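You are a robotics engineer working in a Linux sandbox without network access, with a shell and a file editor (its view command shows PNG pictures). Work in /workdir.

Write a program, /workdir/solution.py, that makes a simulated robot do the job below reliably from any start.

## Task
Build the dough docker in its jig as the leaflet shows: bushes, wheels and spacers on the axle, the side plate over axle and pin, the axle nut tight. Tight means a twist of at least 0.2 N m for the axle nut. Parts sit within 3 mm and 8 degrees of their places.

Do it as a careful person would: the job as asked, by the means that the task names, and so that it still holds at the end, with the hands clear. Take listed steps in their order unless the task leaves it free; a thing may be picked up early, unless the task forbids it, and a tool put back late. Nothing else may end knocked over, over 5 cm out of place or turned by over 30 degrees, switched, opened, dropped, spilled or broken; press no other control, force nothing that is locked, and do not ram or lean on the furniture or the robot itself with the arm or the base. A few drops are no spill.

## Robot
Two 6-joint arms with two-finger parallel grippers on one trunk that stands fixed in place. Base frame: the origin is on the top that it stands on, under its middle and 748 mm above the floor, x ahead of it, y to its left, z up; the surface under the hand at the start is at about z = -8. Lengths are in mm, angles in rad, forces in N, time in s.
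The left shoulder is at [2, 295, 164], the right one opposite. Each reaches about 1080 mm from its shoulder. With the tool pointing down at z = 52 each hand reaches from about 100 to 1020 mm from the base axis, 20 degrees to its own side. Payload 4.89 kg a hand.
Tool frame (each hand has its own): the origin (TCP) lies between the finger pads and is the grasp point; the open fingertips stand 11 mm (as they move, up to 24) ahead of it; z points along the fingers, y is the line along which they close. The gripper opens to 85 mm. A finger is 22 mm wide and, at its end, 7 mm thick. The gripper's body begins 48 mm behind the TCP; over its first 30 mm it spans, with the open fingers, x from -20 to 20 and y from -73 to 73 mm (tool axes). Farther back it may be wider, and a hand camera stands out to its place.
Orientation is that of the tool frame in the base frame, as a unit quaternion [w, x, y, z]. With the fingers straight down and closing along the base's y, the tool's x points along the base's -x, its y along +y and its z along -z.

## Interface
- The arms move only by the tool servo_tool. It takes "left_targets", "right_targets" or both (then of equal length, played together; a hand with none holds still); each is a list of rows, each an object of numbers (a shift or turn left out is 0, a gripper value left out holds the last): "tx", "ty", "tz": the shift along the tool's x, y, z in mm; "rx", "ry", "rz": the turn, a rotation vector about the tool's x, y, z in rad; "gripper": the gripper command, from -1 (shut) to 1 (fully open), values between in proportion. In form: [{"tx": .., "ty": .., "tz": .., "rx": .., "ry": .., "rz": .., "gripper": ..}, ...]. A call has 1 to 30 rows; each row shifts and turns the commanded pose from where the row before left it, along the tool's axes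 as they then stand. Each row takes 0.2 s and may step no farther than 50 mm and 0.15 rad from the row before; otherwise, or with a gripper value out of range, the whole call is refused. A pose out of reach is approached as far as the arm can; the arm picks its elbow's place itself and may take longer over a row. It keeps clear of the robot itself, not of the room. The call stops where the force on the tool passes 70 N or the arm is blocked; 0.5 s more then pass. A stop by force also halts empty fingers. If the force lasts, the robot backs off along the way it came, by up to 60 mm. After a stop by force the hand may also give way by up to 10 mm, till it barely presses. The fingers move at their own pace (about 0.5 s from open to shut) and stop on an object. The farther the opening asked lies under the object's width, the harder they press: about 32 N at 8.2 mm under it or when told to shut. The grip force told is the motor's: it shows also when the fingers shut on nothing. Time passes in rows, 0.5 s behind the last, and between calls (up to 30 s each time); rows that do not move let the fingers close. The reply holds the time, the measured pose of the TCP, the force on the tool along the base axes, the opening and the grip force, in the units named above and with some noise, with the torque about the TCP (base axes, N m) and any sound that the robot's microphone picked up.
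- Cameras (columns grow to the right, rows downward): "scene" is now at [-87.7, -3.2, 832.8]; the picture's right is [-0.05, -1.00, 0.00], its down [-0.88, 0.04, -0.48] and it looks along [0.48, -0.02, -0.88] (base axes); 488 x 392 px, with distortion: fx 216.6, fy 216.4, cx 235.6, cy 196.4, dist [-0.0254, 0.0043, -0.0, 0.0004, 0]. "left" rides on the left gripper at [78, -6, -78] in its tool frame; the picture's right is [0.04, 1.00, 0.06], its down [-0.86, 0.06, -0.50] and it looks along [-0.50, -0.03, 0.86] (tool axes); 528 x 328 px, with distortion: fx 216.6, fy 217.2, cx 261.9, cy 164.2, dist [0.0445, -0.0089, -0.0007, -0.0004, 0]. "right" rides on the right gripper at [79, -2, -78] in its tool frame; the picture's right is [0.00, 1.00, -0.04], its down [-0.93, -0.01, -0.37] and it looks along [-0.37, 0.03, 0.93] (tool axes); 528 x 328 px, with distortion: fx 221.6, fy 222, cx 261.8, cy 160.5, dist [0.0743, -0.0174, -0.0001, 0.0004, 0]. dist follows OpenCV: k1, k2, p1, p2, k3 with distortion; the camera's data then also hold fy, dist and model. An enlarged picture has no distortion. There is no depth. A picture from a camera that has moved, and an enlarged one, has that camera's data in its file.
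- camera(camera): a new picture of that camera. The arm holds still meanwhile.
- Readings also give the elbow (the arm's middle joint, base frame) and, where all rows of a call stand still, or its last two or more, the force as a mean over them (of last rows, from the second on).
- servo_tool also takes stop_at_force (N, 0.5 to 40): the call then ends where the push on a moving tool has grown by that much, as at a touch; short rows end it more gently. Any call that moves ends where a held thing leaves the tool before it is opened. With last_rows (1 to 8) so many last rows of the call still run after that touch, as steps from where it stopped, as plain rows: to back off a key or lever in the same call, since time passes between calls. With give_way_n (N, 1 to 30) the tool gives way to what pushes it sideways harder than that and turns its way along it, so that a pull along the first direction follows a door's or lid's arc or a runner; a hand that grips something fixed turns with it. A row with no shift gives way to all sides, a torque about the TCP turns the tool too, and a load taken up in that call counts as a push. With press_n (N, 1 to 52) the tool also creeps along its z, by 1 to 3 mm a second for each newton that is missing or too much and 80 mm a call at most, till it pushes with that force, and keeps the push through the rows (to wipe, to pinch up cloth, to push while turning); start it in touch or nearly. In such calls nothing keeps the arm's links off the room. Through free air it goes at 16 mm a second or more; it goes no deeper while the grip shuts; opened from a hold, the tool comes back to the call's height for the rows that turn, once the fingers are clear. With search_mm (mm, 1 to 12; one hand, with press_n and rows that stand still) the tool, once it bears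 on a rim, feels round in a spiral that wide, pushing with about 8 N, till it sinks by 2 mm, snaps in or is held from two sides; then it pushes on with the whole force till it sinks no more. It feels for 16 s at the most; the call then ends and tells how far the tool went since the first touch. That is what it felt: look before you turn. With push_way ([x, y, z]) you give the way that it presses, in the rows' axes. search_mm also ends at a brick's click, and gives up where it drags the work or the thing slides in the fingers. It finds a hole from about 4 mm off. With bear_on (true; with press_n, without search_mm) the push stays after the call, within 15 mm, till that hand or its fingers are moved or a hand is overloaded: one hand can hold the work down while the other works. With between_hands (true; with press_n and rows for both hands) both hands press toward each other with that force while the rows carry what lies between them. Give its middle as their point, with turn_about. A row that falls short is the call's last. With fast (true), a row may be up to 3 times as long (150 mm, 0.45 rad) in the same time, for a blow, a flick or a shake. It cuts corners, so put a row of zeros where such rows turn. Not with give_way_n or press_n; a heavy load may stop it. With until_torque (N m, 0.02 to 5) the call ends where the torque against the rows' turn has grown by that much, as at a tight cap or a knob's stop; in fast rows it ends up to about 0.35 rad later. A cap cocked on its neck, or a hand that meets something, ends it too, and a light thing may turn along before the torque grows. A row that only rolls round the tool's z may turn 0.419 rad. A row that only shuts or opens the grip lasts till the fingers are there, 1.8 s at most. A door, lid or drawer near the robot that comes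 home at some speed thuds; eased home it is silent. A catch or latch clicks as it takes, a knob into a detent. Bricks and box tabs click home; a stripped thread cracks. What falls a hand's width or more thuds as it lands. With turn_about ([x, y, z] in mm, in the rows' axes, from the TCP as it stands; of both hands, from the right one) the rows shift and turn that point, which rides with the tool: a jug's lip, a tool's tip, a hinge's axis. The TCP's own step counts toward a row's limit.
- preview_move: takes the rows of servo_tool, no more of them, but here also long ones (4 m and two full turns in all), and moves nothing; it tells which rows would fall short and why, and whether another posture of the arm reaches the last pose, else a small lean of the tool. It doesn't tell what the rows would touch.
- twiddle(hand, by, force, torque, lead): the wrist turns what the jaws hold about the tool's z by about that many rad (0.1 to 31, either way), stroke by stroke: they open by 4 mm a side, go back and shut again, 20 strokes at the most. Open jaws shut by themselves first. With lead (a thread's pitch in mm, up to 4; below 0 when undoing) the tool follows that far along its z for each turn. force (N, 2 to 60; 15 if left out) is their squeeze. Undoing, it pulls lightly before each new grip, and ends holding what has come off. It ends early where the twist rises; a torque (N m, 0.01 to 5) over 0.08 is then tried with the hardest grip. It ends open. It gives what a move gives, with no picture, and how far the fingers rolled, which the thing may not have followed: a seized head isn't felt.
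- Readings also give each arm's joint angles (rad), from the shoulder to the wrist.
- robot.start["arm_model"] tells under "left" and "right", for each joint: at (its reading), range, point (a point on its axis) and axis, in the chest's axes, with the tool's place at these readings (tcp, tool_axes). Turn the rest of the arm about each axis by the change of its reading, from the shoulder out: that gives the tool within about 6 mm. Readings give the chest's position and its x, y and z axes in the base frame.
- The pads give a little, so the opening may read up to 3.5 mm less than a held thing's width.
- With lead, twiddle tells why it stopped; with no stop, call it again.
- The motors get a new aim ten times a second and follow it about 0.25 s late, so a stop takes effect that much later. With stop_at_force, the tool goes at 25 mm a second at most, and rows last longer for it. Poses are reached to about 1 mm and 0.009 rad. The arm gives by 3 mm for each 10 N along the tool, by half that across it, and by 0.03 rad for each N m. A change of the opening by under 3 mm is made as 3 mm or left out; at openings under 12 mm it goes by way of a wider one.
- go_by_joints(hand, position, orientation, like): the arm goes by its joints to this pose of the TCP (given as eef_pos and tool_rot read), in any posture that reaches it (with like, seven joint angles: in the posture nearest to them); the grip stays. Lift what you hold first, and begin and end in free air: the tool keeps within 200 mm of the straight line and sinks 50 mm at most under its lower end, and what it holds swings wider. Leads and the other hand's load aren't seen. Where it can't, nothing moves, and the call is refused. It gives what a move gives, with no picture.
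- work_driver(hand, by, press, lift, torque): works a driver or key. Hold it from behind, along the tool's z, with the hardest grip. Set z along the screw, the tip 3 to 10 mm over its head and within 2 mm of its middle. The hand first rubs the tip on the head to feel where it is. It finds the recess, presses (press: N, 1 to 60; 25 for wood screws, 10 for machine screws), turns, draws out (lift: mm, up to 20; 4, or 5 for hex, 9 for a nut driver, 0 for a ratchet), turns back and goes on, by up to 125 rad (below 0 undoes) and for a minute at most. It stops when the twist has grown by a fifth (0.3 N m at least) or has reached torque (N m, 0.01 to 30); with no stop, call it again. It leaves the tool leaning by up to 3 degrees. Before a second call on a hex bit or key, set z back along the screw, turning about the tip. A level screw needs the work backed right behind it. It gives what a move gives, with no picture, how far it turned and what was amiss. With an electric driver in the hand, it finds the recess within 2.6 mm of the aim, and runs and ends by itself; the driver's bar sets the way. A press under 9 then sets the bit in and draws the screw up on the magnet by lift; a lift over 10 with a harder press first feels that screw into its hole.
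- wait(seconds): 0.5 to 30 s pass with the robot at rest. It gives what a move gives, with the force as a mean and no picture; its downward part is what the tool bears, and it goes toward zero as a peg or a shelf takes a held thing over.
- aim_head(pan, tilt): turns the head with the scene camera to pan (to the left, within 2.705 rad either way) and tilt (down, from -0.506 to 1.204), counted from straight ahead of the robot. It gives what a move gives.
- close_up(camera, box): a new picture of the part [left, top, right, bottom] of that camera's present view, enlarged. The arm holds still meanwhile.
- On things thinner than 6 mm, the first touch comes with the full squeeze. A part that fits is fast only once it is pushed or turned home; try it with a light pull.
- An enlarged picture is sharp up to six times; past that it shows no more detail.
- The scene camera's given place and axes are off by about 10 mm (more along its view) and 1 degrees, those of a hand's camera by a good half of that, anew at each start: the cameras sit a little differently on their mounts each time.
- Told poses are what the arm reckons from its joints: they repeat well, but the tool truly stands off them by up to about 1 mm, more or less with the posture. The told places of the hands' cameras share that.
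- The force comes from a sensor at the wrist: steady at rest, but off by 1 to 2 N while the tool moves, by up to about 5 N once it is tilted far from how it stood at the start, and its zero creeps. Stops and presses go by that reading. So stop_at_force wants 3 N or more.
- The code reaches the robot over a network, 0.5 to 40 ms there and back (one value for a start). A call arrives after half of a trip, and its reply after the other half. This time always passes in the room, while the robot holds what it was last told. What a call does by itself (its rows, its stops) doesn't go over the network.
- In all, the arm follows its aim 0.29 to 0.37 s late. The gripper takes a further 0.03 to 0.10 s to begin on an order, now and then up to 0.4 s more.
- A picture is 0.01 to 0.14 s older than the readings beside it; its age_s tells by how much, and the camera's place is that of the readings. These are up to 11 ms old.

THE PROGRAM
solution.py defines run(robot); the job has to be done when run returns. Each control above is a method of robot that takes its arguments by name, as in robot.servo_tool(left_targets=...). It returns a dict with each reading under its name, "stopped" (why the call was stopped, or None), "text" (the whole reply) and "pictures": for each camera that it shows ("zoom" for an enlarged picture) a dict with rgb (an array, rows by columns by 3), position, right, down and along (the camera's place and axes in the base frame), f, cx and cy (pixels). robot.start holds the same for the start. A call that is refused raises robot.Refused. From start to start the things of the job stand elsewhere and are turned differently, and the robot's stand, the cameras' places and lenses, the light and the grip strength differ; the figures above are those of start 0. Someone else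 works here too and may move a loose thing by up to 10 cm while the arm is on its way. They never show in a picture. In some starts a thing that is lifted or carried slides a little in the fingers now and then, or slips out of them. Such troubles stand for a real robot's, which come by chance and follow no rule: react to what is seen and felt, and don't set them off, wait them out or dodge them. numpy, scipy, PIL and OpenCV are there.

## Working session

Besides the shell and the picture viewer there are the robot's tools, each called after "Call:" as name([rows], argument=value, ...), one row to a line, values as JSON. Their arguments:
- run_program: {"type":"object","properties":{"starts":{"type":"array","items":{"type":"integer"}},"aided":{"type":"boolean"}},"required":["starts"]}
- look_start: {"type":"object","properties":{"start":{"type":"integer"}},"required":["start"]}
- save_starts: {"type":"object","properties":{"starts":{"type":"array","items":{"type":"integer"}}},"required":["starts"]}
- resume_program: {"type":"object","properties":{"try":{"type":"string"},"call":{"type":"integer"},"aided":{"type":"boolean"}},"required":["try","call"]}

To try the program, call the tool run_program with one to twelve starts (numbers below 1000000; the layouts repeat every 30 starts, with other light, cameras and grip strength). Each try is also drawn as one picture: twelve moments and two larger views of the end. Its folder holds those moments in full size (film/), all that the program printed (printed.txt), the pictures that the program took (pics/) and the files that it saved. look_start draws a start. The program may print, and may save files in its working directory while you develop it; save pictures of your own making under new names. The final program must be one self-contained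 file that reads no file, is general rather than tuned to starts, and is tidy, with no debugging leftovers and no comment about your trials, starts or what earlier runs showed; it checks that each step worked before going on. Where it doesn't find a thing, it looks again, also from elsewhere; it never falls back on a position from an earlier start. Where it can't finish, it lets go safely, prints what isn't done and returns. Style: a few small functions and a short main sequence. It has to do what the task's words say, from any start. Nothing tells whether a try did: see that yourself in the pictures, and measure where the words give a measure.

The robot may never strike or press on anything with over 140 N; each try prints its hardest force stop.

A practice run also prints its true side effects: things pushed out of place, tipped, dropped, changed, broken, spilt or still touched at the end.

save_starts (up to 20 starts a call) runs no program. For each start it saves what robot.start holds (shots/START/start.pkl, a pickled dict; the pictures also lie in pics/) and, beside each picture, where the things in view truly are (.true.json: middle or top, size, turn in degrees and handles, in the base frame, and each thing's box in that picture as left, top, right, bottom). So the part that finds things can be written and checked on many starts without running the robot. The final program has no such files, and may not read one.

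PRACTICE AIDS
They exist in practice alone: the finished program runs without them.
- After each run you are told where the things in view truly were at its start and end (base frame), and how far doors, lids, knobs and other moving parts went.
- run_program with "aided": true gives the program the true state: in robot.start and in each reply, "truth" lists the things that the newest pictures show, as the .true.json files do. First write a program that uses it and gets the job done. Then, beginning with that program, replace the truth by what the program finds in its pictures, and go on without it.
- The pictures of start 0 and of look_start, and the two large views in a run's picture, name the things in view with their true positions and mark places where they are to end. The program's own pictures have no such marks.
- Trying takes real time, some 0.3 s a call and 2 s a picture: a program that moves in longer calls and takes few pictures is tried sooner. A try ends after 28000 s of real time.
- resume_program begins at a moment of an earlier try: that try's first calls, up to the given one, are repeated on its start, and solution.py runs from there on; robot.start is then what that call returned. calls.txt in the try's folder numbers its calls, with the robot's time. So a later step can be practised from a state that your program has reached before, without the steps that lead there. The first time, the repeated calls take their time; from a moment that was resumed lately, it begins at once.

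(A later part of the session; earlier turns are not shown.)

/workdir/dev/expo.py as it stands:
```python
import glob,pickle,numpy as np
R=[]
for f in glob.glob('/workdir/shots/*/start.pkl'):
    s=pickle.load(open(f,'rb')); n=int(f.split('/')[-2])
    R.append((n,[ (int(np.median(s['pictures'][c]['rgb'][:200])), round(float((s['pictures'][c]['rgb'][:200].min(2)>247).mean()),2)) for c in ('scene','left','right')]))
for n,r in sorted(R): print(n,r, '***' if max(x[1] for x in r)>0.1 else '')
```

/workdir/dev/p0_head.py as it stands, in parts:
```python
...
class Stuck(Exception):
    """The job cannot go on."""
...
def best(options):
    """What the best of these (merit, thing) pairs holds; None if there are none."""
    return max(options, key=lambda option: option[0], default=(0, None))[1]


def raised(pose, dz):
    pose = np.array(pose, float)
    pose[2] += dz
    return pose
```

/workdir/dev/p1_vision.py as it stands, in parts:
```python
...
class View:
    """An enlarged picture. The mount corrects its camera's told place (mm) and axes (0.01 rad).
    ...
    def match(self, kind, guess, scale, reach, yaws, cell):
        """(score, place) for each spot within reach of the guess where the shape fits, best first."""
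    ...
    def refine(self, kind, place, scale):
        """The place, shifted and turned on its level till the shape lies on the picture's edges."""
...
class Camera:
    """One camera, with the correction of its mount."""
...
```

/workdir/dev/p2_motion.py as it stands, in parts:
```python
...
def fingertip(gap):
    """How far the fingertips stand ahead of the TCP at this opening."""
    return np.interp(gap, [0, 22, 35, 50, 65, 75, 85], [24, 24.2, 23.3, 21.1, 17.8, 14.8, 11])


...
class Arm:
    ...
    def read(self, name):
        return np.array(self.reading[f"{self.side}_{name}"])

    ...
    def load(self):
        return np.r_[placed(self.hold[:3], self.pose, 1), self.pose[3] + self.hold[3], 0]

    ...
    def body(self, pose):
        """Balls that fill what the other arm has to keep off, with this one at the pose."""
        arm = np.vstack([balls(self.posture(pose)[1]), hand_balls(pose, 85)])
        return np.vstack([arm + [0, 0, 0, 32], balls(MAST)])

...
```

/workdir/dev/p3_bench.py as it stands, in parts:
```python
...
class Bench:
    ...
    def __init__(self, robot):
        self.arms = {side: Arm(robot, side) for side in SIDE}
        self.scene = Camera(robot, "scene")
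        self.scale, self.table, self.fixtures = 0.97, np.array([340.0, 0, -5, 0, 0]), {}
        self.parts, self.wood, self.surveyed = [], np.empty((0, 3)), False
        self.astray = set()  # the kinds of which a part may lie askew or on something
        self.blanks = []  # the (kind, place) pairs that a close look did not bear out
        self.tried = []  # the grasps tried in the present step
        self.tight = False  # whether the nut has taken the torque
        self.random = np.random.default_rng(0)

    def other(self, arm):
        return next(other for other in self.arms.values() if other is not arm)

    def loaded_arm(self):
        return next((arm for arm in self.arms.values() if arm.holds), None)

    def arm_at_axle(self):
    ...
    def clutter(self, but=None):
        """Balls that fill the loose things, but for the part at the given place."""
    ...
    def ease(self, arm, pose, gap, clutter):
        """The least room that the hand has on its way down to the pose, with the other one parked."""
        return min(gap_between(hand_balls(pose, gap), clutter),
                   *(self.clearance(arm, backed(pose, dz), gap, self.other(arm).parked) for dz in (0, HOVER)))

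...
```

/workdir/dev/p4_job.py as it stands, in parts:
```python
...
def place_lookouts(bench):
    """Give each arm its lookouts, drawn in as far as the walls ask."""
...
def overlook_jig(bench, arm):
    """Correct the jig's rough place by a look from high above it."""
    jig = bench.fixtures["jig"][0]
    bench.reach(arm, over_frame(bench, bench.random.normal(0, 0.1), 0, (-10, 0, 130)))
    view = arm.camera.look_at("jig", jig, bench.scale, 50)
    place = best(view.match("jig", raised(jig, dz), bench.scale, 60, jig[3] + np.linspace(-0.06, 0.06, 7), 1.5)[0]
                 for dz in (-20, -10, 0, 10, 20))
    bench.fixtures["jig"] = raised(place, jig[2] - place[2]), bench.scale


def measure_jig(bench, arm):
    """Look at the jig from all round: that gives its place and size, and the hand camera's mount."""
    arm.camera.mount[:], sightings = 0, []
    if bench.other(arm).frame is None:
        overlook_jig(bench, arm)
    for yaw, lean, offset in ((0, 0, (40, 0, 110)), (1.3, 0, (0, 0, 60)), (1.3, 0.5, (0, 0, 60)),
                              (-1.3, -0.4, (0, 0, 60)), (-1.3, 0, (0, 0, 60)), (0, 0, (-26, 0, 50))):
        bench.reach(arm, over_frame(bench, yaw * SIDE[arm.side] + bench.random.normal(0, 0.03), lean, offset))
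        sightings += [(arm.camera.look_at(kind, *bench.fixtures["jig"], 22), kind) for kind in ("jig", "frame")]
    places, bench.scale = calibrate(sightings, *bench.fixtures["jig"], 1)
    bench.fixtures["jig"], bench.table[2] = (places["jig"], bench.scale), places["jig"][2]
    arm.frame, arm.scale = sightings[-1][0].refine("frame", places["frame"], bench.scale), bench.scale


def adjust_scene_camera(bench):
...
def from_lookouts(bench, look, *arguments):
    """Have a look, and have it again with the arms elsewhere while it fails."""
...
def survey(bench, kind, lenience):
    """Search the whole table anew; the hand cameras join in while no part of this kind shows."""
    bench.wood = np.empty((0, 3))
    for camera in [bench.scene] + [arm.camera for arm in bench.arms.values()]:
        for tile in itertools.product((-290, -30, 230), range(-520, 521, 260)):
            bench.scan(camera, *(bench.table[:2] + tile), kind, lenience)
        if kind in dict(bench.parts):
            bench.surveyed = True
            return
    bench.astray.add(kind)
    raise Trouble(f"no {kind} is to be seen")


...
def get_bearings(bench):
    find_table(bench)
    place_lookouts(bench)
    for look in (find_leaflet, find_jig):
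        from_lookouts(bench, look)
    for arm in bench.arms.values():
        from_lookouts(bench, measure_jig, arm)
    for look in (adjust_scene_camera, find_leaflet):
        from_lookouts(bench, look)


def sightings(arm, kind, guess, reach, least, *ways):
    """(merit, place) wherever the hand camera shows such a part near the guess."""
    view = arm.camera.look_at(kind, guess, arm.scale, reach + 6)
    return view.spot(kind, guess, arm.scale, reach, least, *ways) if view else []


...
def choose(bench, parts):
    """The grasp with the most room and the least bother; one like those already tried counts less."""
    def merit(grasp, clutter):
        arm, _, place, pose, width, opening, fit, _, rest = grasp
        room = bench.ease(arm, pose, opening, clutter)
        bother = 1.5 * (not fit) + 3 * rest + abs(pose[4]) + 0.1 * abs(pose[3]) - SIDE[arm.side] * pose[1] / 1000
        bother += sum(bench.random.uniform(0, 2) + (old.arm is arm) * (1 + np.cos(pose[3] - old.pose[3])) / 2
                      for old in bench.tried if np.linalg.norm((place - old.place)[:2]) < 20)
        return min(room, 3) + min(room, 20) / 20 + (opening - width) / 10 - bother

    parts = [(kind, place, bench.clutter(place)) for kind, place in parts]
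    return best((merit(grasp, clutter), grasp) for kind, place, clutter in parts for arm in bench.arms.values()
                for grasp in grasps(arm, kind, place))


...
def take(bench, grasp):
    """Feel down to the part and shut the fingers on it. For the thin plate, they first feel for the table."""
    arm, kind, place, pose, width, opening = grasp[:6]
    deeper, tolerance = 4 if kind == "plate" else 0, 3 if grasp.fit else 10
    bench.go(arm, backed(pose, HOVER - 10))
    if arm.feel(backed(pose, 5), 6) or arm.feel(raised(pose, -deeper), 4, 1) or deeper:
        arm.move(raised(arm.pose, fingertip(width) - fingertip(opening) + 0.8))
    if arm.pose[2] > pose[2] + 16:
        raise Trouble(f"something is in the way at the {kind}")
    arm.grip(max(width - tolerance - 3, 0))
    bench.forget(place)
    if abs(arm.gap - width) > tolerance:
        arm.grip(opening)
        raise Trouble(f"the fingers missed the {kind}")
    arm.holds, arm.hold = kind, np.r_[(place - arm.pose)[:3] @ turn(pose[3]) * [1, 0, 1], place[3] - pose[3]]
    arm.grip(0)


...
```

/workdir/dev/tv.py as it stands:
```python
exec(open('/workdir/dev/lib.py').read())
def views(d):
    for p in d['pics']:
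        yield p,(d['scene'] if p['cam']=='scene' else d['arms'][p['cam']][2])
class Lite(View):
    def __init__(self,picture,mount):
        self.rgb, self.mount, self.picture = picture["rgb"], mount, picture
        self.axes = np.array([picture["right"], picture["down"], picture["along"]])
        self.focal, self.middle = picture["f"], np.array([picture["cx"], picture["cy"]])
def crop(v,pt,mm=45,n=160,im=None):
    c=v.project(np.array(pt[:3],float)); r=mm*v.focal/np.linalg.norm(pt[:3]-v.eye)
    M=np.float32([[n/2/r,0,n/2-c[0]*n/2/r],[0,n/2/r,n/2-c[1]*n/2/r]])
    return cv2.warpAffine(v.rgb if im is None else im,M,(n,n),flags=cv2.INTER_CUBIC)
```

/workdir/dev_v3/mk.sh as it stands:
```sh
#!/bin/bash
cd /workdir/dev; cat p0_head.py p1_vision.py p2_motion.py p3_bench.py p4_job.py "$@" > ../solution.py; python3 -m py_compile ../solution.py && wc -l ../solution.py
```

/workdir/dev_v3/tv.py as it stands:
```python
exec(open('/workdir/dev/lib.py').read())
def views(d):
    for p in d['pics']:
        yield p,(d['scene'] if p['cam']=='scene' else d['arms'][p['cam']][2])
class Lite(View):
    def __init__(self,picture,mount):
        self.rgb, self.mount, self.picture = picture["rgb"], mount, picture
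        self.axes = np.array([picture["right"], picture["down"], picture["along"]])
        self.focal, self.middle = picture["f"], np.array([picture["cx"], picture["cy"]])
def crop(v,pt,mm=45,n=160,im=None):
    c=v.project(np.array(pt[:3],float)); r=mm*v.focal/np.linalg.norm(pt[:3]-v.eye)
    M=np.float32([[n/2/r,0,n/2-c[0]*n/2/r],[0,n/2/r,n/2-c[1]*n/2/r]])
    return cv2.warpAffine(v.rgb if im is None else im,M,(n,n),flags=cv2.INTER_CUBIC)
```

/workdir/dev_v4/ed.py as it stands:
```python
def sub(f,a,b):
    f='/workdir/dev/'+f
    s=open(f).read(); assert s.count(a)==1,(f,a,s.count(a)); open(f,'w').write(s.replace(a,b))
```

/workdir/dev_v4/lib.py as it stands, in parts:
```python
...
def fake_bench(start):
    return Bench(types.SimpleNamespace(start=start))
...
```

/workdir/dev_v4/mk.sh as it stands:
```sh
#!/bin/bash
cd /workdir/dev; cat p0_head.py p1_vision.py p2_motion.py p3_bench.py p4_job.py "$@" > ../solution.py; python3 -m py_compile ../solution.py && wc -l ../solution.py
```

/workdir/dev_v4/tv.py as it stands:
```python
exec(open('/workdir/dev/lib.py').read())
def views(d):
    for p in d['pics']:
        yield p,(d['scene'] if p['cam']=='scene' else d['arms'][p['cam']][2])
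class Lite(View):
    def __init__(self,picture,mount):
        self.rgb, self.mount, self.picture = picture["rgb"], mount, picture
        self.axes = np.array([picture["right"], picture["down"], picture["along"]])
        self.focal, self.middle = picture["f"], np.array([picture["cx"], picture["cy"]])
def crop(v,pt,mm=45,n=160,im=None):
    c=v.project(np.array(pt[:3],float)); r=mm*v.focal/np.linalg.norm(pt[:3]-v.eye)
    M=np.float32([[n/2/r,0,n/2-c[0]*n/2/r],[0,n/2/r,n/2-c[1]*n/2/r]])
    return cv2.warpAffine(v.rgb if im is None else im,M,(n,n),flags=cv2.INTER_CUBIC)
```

View /tmp/m.png

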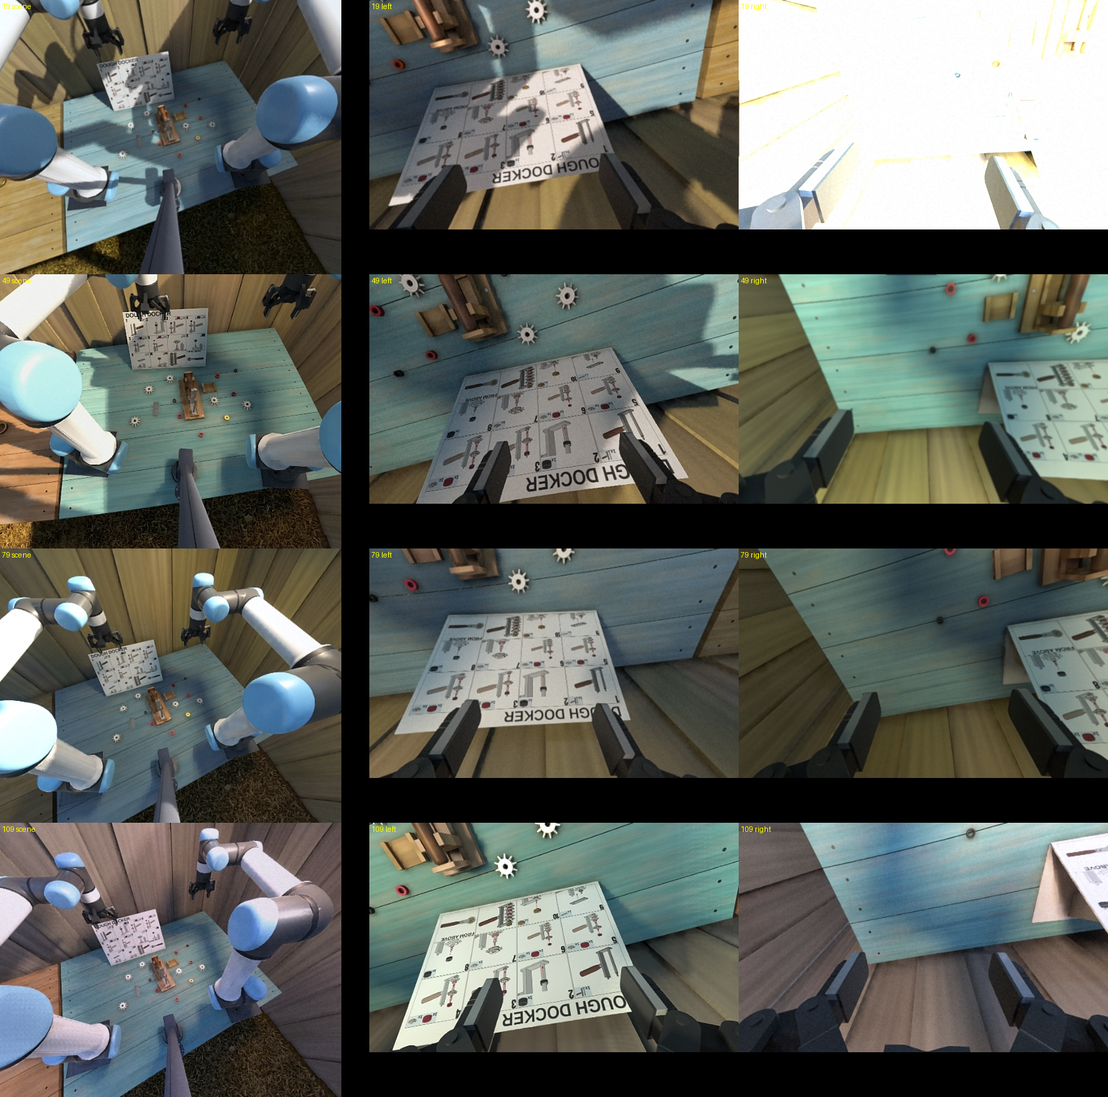

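```bash
cd /workdir; for r in 028_start22 028_start27; do echo == $r; awk '/> build \(11\)/,/< build/' runs/$r/log.txt | grep -v "preview\|find_rider\|locate" | awk '/> take/{c=6} c>0{print; c--; next} /SIGHT|free_spot|approach/{print}' | cut -c1-210 | head -48; grep FIX runs/$r/log.txt | cut -c170-330; done
```

```text
== 028_start22
> approach (((plate,[396.0 -174.1 -2.0 0.72 0.00])))
  SIGHT 413 plate [396.0 -174.1 -2.0 0.72 0.00] -> [-0.8 0.1 0.0 0.72 0.00] ev 0.96 
< approach (right,plate,[395.2 -174.0 -2.0 0.72 0.00],[395.2 -174.0 14.8 -0.85 0.00],72.3,85,False,0,0.0) cpu 2.2
> take ((right,plate,[395.2 -174.0 -2.0 0.72 0.00],[395.2 -174.0 14.8 -0.85 0.00],72.3,85,False,0,0.0))
   416 servo r t622 1  [394.6, -173.7, 76.3] F [-0.4, -0.2, 1.4] gap 85.3 0.0  
   417 servo r t627 19 {'stop_at_force': 6} [395.3, -173.7, 19.4] F [-0.7, 0.2, 1.0] gap 85.3 0.0  
   418 servo r t629 9 {'stop_at_force': 4} [394.8, -173.4, 10.0] F [0.3, 0.4, 1.1] gap 85.3 0.1  
   419 servo r t630 1  [394.6, -173.4, 15.7] F [-0.2, -0.5, 0.6] gap 85.3 0.1  
   420 servo r t631 1  [395.1, -173.3, 19.9] F [-2.5, -0.5, 12.4] gap 61.1 4.3  
> approach (((plate,[398.6 -172.0 -2.0 0.73 0.00])))
  SIGHT 445 plate [398.6 -172.0 -2.0 0.73 0.00] -> [-0.1 -0.0 0.0 0.72 0.00] ev 0.98 
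  SIGHT 448 plate [398.6 -172.0 -2.0 0.73 0.00] -> [-0.1 0.3 0.0 0.72 0.00] ev 0.93 
< approach (right,plate,[398.4 -172.0 -2.0 0.72 0.00],[398.4 -172.0 14.8 2.29 0.00],72.3,85,False,0,0.0) cpu 10.2
> take ((right,plate,[398.4 -172.0 -2.0 0.72 0.00],[398.4 -172.0 14.8 2.29 0.00],72.3,85,False,0,0.0))
   451 servo r t704 2  [398.7, -171.9, 77.4] F [0.2, 0.4, 0.5] gap 85.3 0.1  
   452 servo r t709 20 {'stop_at_force': 6} [398.9, -172.7, 19.5] F [0.0, -0.1, 1.3] gap 85.3 0.1  
   453 servo r t711 9 {'stop_at_force': 4} [398.5, -171.6, 10.6] F [-0.4, 0.2, 1.0] gap 85.3 0.0  
   454 servo r t712 1  [397.7, -171.7, 15.5] F [-0.1, -0.3, 0.2] gap 85.3 0.1  
   455 servo r t718 1  [398.4, -171.5, 20.3] F [-2.4, -0.6, 12.8] gap 61.1 3.6  
> approach (((plate,[398.6 -172.0 -2.0 0.72 0.00])))
  SIGHT 479 plate [398.6 -172.0 -3.4 0.72 0.00] -> [0.9 0.8 0.0 0.72 0.00] ev 0.80 
  SIGHT 482 plate [398.6 -172.0 -3.4 0.72 0.00] -> [0.3 1.1 0.0 0.72 0.00] ev 0.85 
< approach (left,plate,[399.5 -171.2 -3.4 0.72 0.00],[399.5 -171.2 13.3 -0.85 0.00],72.6,85,False,0,0.0) cpu 9.5
> take ((left,plate,[399.5 -171.2 -3.4 0.72 0.00],[399.5 -171.2 13.3 -0.85 0.00],72.6,85,False,0,0.0))
   485 servo l t792 2  [399.2, -171.0, 76.0] F [-0.5, -1.6, -0.5] gap 84.8 0.0  
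   486 servo l t797 20 {'stop_at_force': 6} [399.7, -171.5, 17.9] F [-0.2, -1.8, -0.2] gap 84.8 0.1  
   487 servo l t799 9 {'stop_at_force': 4} [399.6, -171.9, 9.2] F [-0.4, -1.5, 0.0] gap 84.8 0.1  
   488 servo l t800 1  [399.5, -171.5, 14.2] F [0.1, -1.7, 0.2] gap 84.8 0.0  
   489 servo l t806 1  [400.2, -172.0, 19.2] F [-1.4, -0.7, 10.7] gap 61.5 3.6  
> approach (((plate,[402.8 -169.5 -2.0 0.73 0.00])))
  SIGHT 515 plate [402.8 -169.5 -3.4 0.73 0.00] -> [0.3 1.1 0.0 0.73 0.00] ev 0.82 
  SIGHT 518 plate [402.8 -169.5 -3.4 0.73 0.00] -> [0.5 0.6 0.0 0.73 0.00] ev 0.87 
< approach (left,plate,[403.2 -168.3 -3.4 0.73 0.00],[403.2 -168.3 13.3 -0.84 0.00],72.6,85,False,0,0.0) cpu 9.5
> take ((left,plate,[403.2 -168.3 -3.4 0.73 0.00],[403.2 -168.3 13.3 -0.84 0.00],72.6,85,False,0,0.0))
   521 servo l t879 2  [403.3, -168.2, 75.4] F [-0.2, -1.4, -0.1] gap 85.3 0.1  
   522 servo l t884 20 {'stop_at_force': 6} [403.7, -168.1, 16.9] F [-0.2, -1.4, -0.3] gap 85.3 0.0  
   523 servo l t886 8 {'stop_at_force': 4} [402.8, -168.1, 10.3] F [-0.1, -1.4, -0.1] gap 85.3 0.1  
   524 servo l t887 1  [402.8, -168.0, 15.2] F [-0.6, -1.4, -0.4] gap 85.3 0.1  
   525 servo l t888 1  [402.8, -168.6, 19.9] F [-1.0, -1.4, 7.9] gap 60.9 1.4  
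> approach (((plate,[403.0 -169.3 -2.0 0.73 0.00])))
  SIGHT 549 plate [403.0 -169.3 -2.0 0.73 0.00] -> [-0.8 0.1 0.0 0.73 0.00] ev 0.86 
  SIGHT 552 plate [403.0 -169.3 -2.0 0.73 0.00] -> [-1.6 -0.3 0.0 0.73 0.00] ev 0.83 
< approach (right,plate,[402.2 -169.2 -2.0 0.73 0.00],[400.7 -167.5 17.4 -0.84 -0.30],72.3,85,False,-0.3,0.0) cpu 8.9
> take ((right,plate,[402.2 -169.2 -2.0 0.73 0.00],[400.7 -167.5 17.4 -0.84 -0.30],72.3,85,False,-0.3,0.0))
   555 servo r t954 2  [388.8, -154.2, 79.0] F [-1.1, -0.6, 1.0] gap 85.3 0.0  
   556 servo r t958 20 {'stop_at_force': 6} [398.1, -165.4, 23.2] F [-0.3, 0.2, 1.2] gap 85.3 0.2  
   557 servo r t961 11 {'stop_at_force': 4} [399.9, -167.7, 13.3] F [-0.7, 0.5, 0.9] gap 85.3 0.0  
   558 servo r t962 1  [400.4, -167.6, 18.8] F [-0.5, -0.3, 0.6] gap 85.3 0.1  
 0.00]', np.float64(0.98)), 'jig': ('[291.8 73.4 -2.0 -0.19 0.00]', np.float64(0.927))} [('[292.3 74.5 -3.4 -0.20 0.00]', np.float64(0.9304489567348398), '[2.2 -
== 028_start27
> approach (((plate,[89.8 -265.1 -8.4 0.33 0.00])))
  SIGHT 460 plate [89.8 -265.1 -8.4 0.33 0.00] -> [-1.5 2.7 0.0 0.33 0.00] ev 0.81 
< approach (right,plate,[88.3 -262.4 -8.4 0.33 0.00],[87.1 -258.8 11.9 -1.24 -0.55],72.2,85,False,-0.6,0.0) cpu 2.3
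> take ((right,plate,[88.3 -262.4 -8.4 0.33 0.00],[87.1 -258.8 11.9 -1.24 -0.55],72.2,85,False,-0.6,0.0))
   463 servo r t739 1  [75.7, -226.7, 74.0] F [1.4, -0.2, 0.5] gap 85.3 0.0  
   464 servo r t744 22 {'stop_at_force': 6} [86.0, -256.3, 16.3] F [1.3, -0.4, 0.0] gap 85.3 0.1  
   465 servo r t747 9 {'stop_at_force': 4} [86.8, -259.2, 7.2] F [1.2, 0.1, 0.7] gap 85.3 0.1  
   466 servo r t748 1  [86.7, -259.2, 12.9] F [1.5, 0.2, -0.1] gap 85.3 0.2  
   467 servo r t749 1  [87.2, -257.9, 16.1] F [0.4, -0.3, 2.0] gap 59.0 0.4 stopped in row 1 (right hand): the held thing left the tool; the commanded pose is now the measured one 
> approach (((plate,[99.1 -263.4 -8.4 0.34 0.00])))
  SIGHT 491 plate [99.1 -263.4 -8.4 0.34 0.00] -> [-0.7 1.4 0.0 0.34 0.00] ev 0.98 
  SIGHT 494 plate [99.1 -263.4 -8.4 0.34 0.00] -> [-0.4 1.4 0.0 0.33 0.00] ev 0.97 
< approach (right,plate,[98.4 -262.1 -8.4 0.34 0.00],[97.1 -258.3 11.9 1.91 0.60],72.2,85,False,0.6,0.0) cpu 9.8
> take ((right,plate,[98.4 -262.1 -8.4 0.34 0.00],[97.1 -258.3 11.9 1.91 0.60],72.2,85,False,0.6,0.0))
   497 servo r t823 2  [85.3, -223.3, 73.4] F [1.9, 0.1, 0.1] gap 85.3 0.2  
   498 servo r t828 22 {'stop_at_force': 6} [95.8, -255.5, 16.7] F [1.6, -0.1, 0.6] gap 85.3 0.0  
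   499 servo r t831 10 {'stop_at_force': 4} [97.0, -258.1, 8.4] F [1.2, 0.0, 0.0] gap 85.3 0.1  
   500 servo r t832 1  [96.8, -258.2, 14.1] F [0.6, -0.2, -0.6] gap 85.3 0.1  
   501 servo r t833 1  [96.6, -258.3, 16.5] F [1.3, 0.5, -0.1] gap 59.0 0.0 stopped in row 1 (right hand): the force on the tool passed its limit at 70 N (the readings are from after the stop); the commanded po
> approach (((plate,[92.5 -268.2 -8.4 0.34 0.00])))
  SIGHT 525 plate [92.5 -268.2 -8.4 0.34 0.00] -> [-0.5 1.4 0.0 0.34 0.00] ev 0.98 
  SIGHT 528 plate [92.5 -268.2 -8.4 0.34 0.00] -> [-0.4 1.4 0.0 0.34 0.00] ev 0.97 
< approach (right,plate,[92.0 -266.8 -8.4 0.34 0.00],[90.7 -263.0 11.9 1.91 0.60],72.2,85,False,0.6,0.0) cpu 9.1
> take ((right,plate,[92.0 -266.8 -8.4 0.34 0.00],[90.7 -263.0 11.9 1.91 0.60],72.2,85,False,0.6,0.0))
   531 servo r t905 2  [78.8, -228.0, 74.5] F [1.6, -0.1, -0.2] gap 85.3 0.0  ['stops so far: 1, the hardest at 70 N']
   532 servo r t910 23 {'stop_at_force': 6} [90.1, -259.5, 16.8] F [1.4, -0.4, 0.4] gap 85.3 0.1  ['stops so far: 1, the hardest at 70 N']
   533 servo r t913 10 {'stop_at_force': 4} [89.7, -263.7, 8.1] F [1.9, -0.1, 0.2] gap 85.3 0.1  ['stops so far: 1, the hardest at 70 N']
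   534 servo r t914 1  [89.8, -263.7, 13.1] F [1.2, -0.3, -0.8] gap 85.3 0.0  ['stops so far: 1, the hardest at 70 N']
   535 servo r t916 1  [90.1, -262.2, 16.4] F [1.8, 0.1, 0.7] gap 59.0 0.6 stopped in row 1 (right hand): the held thing left the tool; the commanded pose is now the measured one ['stops so far: 1, the hardest 
> approach (((plate,[86.1 -271.1 -8.4 0.35 0.00])))
  SIGHT 633 plate [86.1 -271.1 -8.4 0.35 0.00] -> [-1.0 2.2 0.0 0.34 0.00] ev 0.79 
  SIGHT 636 plate [86.1 -271.1 -8.4 0.35 0.00] -> [-0.5 2.4 0.0 0.35 0.00] ev 0.79 
< approach (right,plate,[85.1 -268.9 -8.4 0.34 0.00],[83.8 -265.3 11.9 -1.24 -0.55],72.2,85,False,-0.6,0.0) cpu 9.5
> take ((right,plate,[85.1 -268.9 -8.4 0.34 0.00],[83.8 -265.3 11.9 -1.24 -0.55],72.2,85,False,-0.6,0.0))
   639 servo r t1184 2  [72.3, -233.4, 74.1] F [2.2, -0.2, 0.1] gap 85.3 0.1  ['stops so far: 1, the hardest at 70 N']
   640 servo r t1189 22 {'stop_at_force': 6} [82.5, -261.9, 15.2] F [1.4, -0.5, 0.0] gap 85.3 0.1  ['stops so far: 1, the hardest at 70 N']
   641 servo r t1192 9 {'stop_at_force': 4} [83.3, -265.4, 7.9] F [1.1, 0.3, 0.4] gap 85.3 0.1  ['stops so far: 1, the hardest at 70 N']
   642 servo r t1192 1  [83.2, -265.3, 13.1] F [1.0, -0.5, -0.3] gap 85.3 0.1  ['stops so far: 1, the hardest at 70 N']
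   643 servo r t1194 1  [83.9, -263.5, 15.9] F [0.4, -0.9, 1.8] gap 59.0 0.1 stopped in row 1 (right hand): the held thing left the tool; the commanded pose is now the measured one ['stops so far: 1, the hardes
> approach (((plate,[95.9 -269.7 -8.4 0.36 0.00])))
  SIGHT 666 plate [95.9 -269.7 -8.4 0.36 0.00] -> [0.4 1.6 0.0 0.36 0.00] ev 0.89 
  SIGHT 669 plate [95.9 -269.7 -8.4 0.36 0.00] -> [0.7 1.4 0.0 0.36 0.00] ev 0.67 
< approach (right,plate,[96.3 -268.1 -8.4 0.36 0.00],[89.1 -270.8 14.8 0.36 1.02],24.3,38.3,False,1.0,0.0) cpu 8.5
> take ((right,plate,[96.3 -268.1 -8.4 0.36 0.00],[89.1 -270.8 14.8 0.36 1.02],24.3,38.3,False,1.0,0.0))
   672 servo r t1257 2  [147.7, -248.8, 76.4] F [1.5, -0.9, 0.8] gap 38.5 0.1  ['stops so far: 1, the hardest at 70 N']
   673 servo r t1263 27 {'stop_at_force': 6} [94.9, -268.5, 19.3] F [1.4, -0.7, 0.8] gap 38.5 0.1  ['stops so far: 1, the hardest at 70 N']
   674 servo r t1266 11 {'stop_at_force': 4} [89.6, -270.2, 11.6] F [1.8, -0.3, 1.3] gap 38.5 0.0 stopped in row 11 (right hand): the force on the tool changed by as much as was asked ['stops so far: 1, the har
   675 servo r t1267 1  [89.4, -270.3, 13.5] F [1.8, -0.3, 0.7] gap 38.5 0.1  ['stops so far: 1, the hardest at 70 N']
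4 -0.23 0.00]', np.float64(1.0)), 'jig': ('[199.8 -92.7 -8.4 -0.24 0.00]', np.float64(0.926))} [('[199.7 -92.6 -10.2 -0.24 0.00]', np.float64(0.9269518592464411)
```

Call:
save_starts(starts=[2016,2017,2018,2019,2020,2021,2022,2023,2024,2025,2026,2027,2028,2029,2059,2089,2119,2149,2179,2209])

```text
shots/2016: start.pkl, pics/000_scene.true.json, pics/000_right.true.json, pics/000_left.true.json
shots/2017: start.pkl, pics/000_scene.true.json, pics/000_right.true.json, pics/000_left.true.json
shots/2018: start.pkl, 
shots/2019: start.pkl, pics/000_scene.true.json, pics/000_right.true.json, pics/000_left.true.json
shots/2020: start.pkl, pics/000_scene.true.json, pics/000_right.true.json, pics/000_left.true.json
shots/2021: start.pkl, pics/000_scene.true.json, pics/000_right.true.json, pics/000_left.true.json
shots/2022: start.pkl, pics/000_scene.true.json, pics/000_right.true.json, pics/000_left.true.json
shots/2023: start.pkl, pics/000_scene.true.json, pics/000_right.true.json, pics/000_left.true.json
shots/2024: start.pkl, pics/000_scene.true.json, pics/000_right.true.json, pics/000_left.true.json
shots/2025: start.pkl, 
shots/2026: start.pkl, pics/000_scene.true.json, pics/000_right.true.json, pics/000_left.true.json
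shots/2027: start.pkl, 
shots/2028: start.pkl, pics/000_scene.true.json, pics/000_right.true.json, pics/000_left.true.json
shots/2029: start.pkl, pics/000_scene.true.json, pics/000_right.true.json, pics/000_left.true.json
shots/2059: start.pkl, pics/000_scene.true.json, pics/000_right.true.json, pics/000_left.true.json
shots/2089: start.pkl, pics/000_scene.true.json, pics/000_right.true.json, pics/000_left.true.json
shots/2119: start.pkl, pics/000_scene.true.json, pics/000_right.true.json, pics/000_left.true.json
shots/2149: start.pkl, pics/000_scene.true.json, pics/000_right.true.json, pics/000_left.true.json
shots/2179: start.pkl, pics/000_scene.true.json, pics/000_right.true.json, pics/000_left.true.json
shots/2209: start.pkl, pics/000_scene.true.json, pics/000_right.true.json, pics/000_left.true.json
```

```bash
cd /workdir; python3 dev/expo.py | grep -c . ; python3 dev/expo.py | grep '\*\*\*'; cat dev/ed.py; cp -r dev dev_v5 2>/dev/null; python3 - <<'E'
exec(open('/workdir/dev/tv.py').read())
# scores of the first overlook picture
for f in sorted(glob.glob('/workdir/runs/028*/dbg.pkl')):
    d=pickle.load(open(f,'rb')); p=[p for p in d['pics'] if p['cam']=='left'][0]; jig=d['fix']['jig'][0]; v=View(p,np.zeros(6))
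    print(f.split('/')[-2],round(max(v.match("jig", raised(jig, dz), .97, 60, jig[3] + np.linspace(-0.06, 0.06, 7), 1.5)[0][0] for dz in (-20,-10,0,10,20)),2),end='; ')
    if 'start19' in f:
        p=[p for p in d['pics'] if p['cam']=='right'][0]; v=View(p,np.zeros(6))
        print('DAZZLED',max((v.match("jig", raised(jig, dz), .97, 60, jig[3] + np.linspace(-0.06, 0.06, 7), 1.5)[0] for dz in (-20,-10,0,10,20)),key=lambda e:e[0]),jig)
E
```

```text
52
9 [(100, 0.11), (129, 0.0), (144, 0.04)] ***
19 [(83, 0.0), (98, 0.0), (255, 0.94)] ***
def sub(f,a,b):
    f='/workdir/dev/'+f
    s=open(f).read(); assert s.count(a)==1,(f,a,s.count(a)); open(f,'w').write(s.replace(a,b))
028_start18 0.71; 028_start19 0.59; DAZZLED (np.float32(0.44683623), array([266.6 , -35.15,   5.4 ,   0.22,   0.  ])) [272.6  -33.65  -4.6    0.2    0.  ]
028_start20 0.64; 028_start21 0.7; 028_start22 0.63; 028_start23 0.49; 028_start24 0.63; 028_start25 0.64; 028_start26 0.68; 028_start27 0.66; 028_start28 0.53; 028_start29 0.55; 
```

Call:
save_starts(starts=[12,13,14,15,16,17,18,20,21,22,23,24,25,26,27,28,29])

```text
shots/12: start.pkl, pics/000_scene.true.json, pics/000_right.true.json, pics/000_left.true.json
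shots/13: start.pkl, pics/000_scene.true.json, pics/000_right.true.json, pics/000_left.true.json
shots/14: start.pkl, pics/000_scene.true.json, pics/000_right.true.json, pics/000_left.true.json
shots/15: start.pkl, 
shots/16: start.pkl, pics/000_scene.true.json, pics/000_right.true.json, pics/000_left.true.json
shots/17: start.pkl, 
shots/18: start.pkl, pics/000_scene.true.json, pics/000_right.true.json, pics/000_left.true.json
shots/20: start.pkl, pics/000_scene.true.json, pics/000_right.true.json, pics/000_left.true.json
shots/21: start.pkl, pics/000_scene.true.json, pics/000_right.true.json, pics/000_left.true.json
shots/22: start.pkl, pics/000_scene.true.json, pics/000_right.true.json, pics/000_left.true.json
shots/23: start.pkl, pics/000_scene.true.json, pics/000_right.true.json, pics/000_left.true.json
shots/24: start.pkl, pics/000_scene.true.json, pics/000_right.true.json, pics/000_left.true.json
shots/25: start.pkl, pics/000_scene.true.json, pics/000_right.true.json, pics/000_left.true.json
shots/26: start.pkl, pics/000_scene.true.json, pics/000_right.true.json, pics/000_left.true.json
shots/27: start.pkl, 
shots/28: start.pkl, pics/000_scene.true.json, pics/000_right.true.json, pics/000_left.true.json
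shots/29: start.pkl, pics/000_scene.true.json, pics/000_right.true.json, pics/000_left.true.json
```

```bash
cd /workdir; python3 - <<'E'
exec(open('dev/ed.py').read())
sub('p4_job.py','''    deeper, tolerance = 4 if kind == "plate" else 0, 3 if grasp.fit else 10
''','''    growth, tolerance = fingertip(width) - fingertip(opening), 3 if grasp.fit else 10
    deeper = growth + 4 if kind == "plate" else 0
''')
sub('p4_job.py','''raised(arm.pose, fingertip(width) - fingertip(opening) + 0.8))''','''raised(arm.pose, growth + 0.8))''')
sub('p4_job.py','''    place = best(view.match("jig", raised(jig, dz), bench.scale, 60, jig[3] + np.linspace(-0.06, 0.06, 7), 1.5)[0]
                 for dz in (-20, -10, 0, 10, 20))
''','''    matches = [view.match("jig", raised(jig, dz), bench.scale, 60, jig[3] + np.linspace(-0.06, 0.06, 7), 1.5)[0]
               for dz in (-20, -10, 0, 10, 20)]
    place = best(matches + [(0.3, jig)])
''')
sub('p4_job.py','''    arm.frame, arm.scale = sightings[-1][0].refine("frame", places["frame"], bench.scale), bench.scale
''','''    arm.frame, arm.scale = sightings[-1][0].refine("frame", places["frame"], bench.scale), bench.scale
    bench.workers.append(arm)
''')
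sub('p4_job.py','''        from_lookouts(bench, measure_jig, arm)
''','''        try:
            from_lookouts(bench, measure_jig, arm)
        except Trouble as trouble:
            print(f"The {arm.side} hand is left out: {trouble}.")
    if not bench.workers:
        raise Stuck("neither hand could measure the jig")
''')
sub('p4_job.py','''[arm.camera for arm in bench.arms.values()]''','''[arm.camera for arm in bench.workers]''')
sub('p4_job.py','''in parts for arm in bench.arms.values()
''','''in parts for arm in bench.workers
''')
sub('p3_bench.py','''        return next((arm for arm in self.arms.values()
                     if np.linalg''','''        return next((arm for arm in self.workers
                     if np.linalg''')
sub('p3_bench.py','''        self.scene = Camera(robot, "scene")
''','''        self.workers = []  # the arms whose cameras have measured the jig
        self.scene = Camera(robot, "scene")
''')
E
cat > dev/onearm.py <<'E'
exec(open('/workdir/dev/tv.py').read())
import re
for f in sorted(glob.glob('/workdir/runs/02[48]*/dbg.pkl')):
    n=int(f.split('start')[1].split('/')[0])
    if not os.path.exists(f'/workdir/shots/{n}/start.pkl'): continue
    d=pickle.load(open(f,'rb')); L=[l for l in open(f.replace('dbg.pkl','log.txt')) if l.startswith('SURVEY')]
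    if not L: continue
    b=fake_bench(pickle.load(open(f'/workdir/shots/{n}/start.pkl','rb')))
    b.table=d['table']; b.fixtures={k:v for k,v in d['fix'].items() if 'wall' in k}; place_lookouts(b); b.fixtures=d['fix']; b.scale=d['fix']['jig'][1]
    for s,a in b.arms.items(): a.frame,a.scale,_=d['arms'][s]
    b.parts=[(k,np.array([float(x) for x in p.split()])) for k,p in re.findall(r'\((\w+),\[([^\]]*)\]',L[0])]
    for s,a in b.arms.items():
        b.workers=[a]; out=[]
        if len(sys.argv)>1: o=b.other(a); keep=o.parked; o.parked=o.body(o.lookouts[3])
        for k,p in b.parts:
            g=choose(b,[(k,p)]); e=b.ease(a,g.pose,g.opening,b.clutter(p))
            if e<1: out.append('%s%s %.0f'%(k,p[:2].round(),e))
        if len(sys.argv)>1: o.parked=keep
        print(n,s,a.base.round(),out)
E
python3 dev/onearm.py
```

```text
12 left [ 60. 420. 164.] []
12 right [  60. -420.  164.] ['bush[106. 205.] -5', 'wheel[ 62. 260.] -47']
13 left [ 60. 420. 164.] []
13 right [  60. -420.  164.] []
14 left [ 60. 420. 164.] []
14 right [  60. -420.  164.] ['wheel[133. 240.] -31']
15 left [ 60. 420. 164.] []
15 right [  60. -420.  164.] []
16 left [ 60. 420. 164.] []
16 right [  60. -420.  164.] []
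17 left [ 60. 420. 164.] ['bush[308. -22.] -1', 'spacer[ 165. -264.] -7']
17 right [  60. -420.  164.] ['bush[308. -22.] -1', 'wheel[ 13. 168.] -4']
18 left [ 60. 420. 164.] ['spacer[319. -21.] 0']
18 right [  60. -420.  164.] ['spacer[319. -21.] 0']
20 left [ 60. 420. 164.] []
20 right [  60. -420.  164.] []
21 left [ 60. 420. 164.] []
21 right [  60. -420.  164.] []
22 left [ 60. 420. 164.] []
22 right [  60. -420.  164.] []
23 left [ 60. 420. 164.] []
23 right [  60. -420.  164.] []
24 left [ 60. 420. 164.] ['spacer[ 117. -229.] -25']
24 right [  60. -420.  164.] []
25 left [ 60. 420. 164.] ['spacer[  54. -186.] -0']
25 right [  60. -420.  164.] ['wheel[-2. 88.] -0']
26 left [ 60. 420. 164.] []
26 right [  60. -420.  164.] []
27 left [ 60. 420. 164.] ['plate[  90. -265.] -55', 'spacer[ 119. -137.] -3']
27 right [  60. -420.  164.] []
28 left [ 60. 420. 164.] ['plate[ 192. -171.] -4']
28 right [  60. -420.  164.] []
29 left [ 60. 420. 164.] []
29 right [  60. -420.  164.] []
```

```bash
cd /workdir; sed -i 's/o.lookouts\[3\]/o.lookouts[int(sys.argv[1])]/; s/        print(n,s,a.base.round(),out)/        if out: print(n,s,out)/; s/    if not os.path.exists/    if n not in (12,14,17,24,27,28) or not os.path.exists/' dev/onearm.py; (python3 dev/onearm.py 3 > /tmp/a3 &  python3 dev/onearm.py 1 > /tmp/a1; wait); cat /tmp/a3; echo; cat /tmp/a1
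```

```text
12 right ['wheel[ 62. 260.] -8']
14 right ['wheel[133. 240.] -31']
17 left ['bush[308. -22.] -1', 'spacer[ 165. -264.] -37']
17 right ['bush[308. -22.] -1', 'wheel[179. 252.] -21']
24 left ['spacer[ 117. -229.] -13']
27 left ['plate[  90. -265.] -37']

12 right ['wheel[ 62. 260.] -25']
17 left ['bush[308. -22.] -1']
17 right ['bush[308. -22.] -1', 'wheel[ 13. 168.] -3']
```

```bash
cd /workdir; grep -n "workers\|growth" dev/p[0-4]_*.py; dev/mk.sh p9_debug.py
```

```text
dev/p3_bench.py:19:        self.workers = []  # the arms whose cameras have measured the jig
dev/p3_bench.py:36:        return next((arm for arm in self.workers
dev/p4_job.py:81:    bench.workers.append(arm)
dev/p4_job.py:102:    for camera in [bench.scene] + [arm.camera for arm in bench.workers]:
dev/p4_job.py:130:    if not bench.workers:
dev/p4_job.py:222:    return best((merit(grasp, clutter), grasp) for kind, place, clutter in parts for arm in bench.workers
dev/p4_job.py:279:    growth, tolerance = fingertip(width) - fingertip(opening), 3 if grasp.fit else 10
dev/p4_job.py:280:    deeper = growth + 4 if kind == "plate" else 0
dev/p4_job.py:283:        arm.move(raised(arm.pose, growth + 0.8))
1269 ../solution.py
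```

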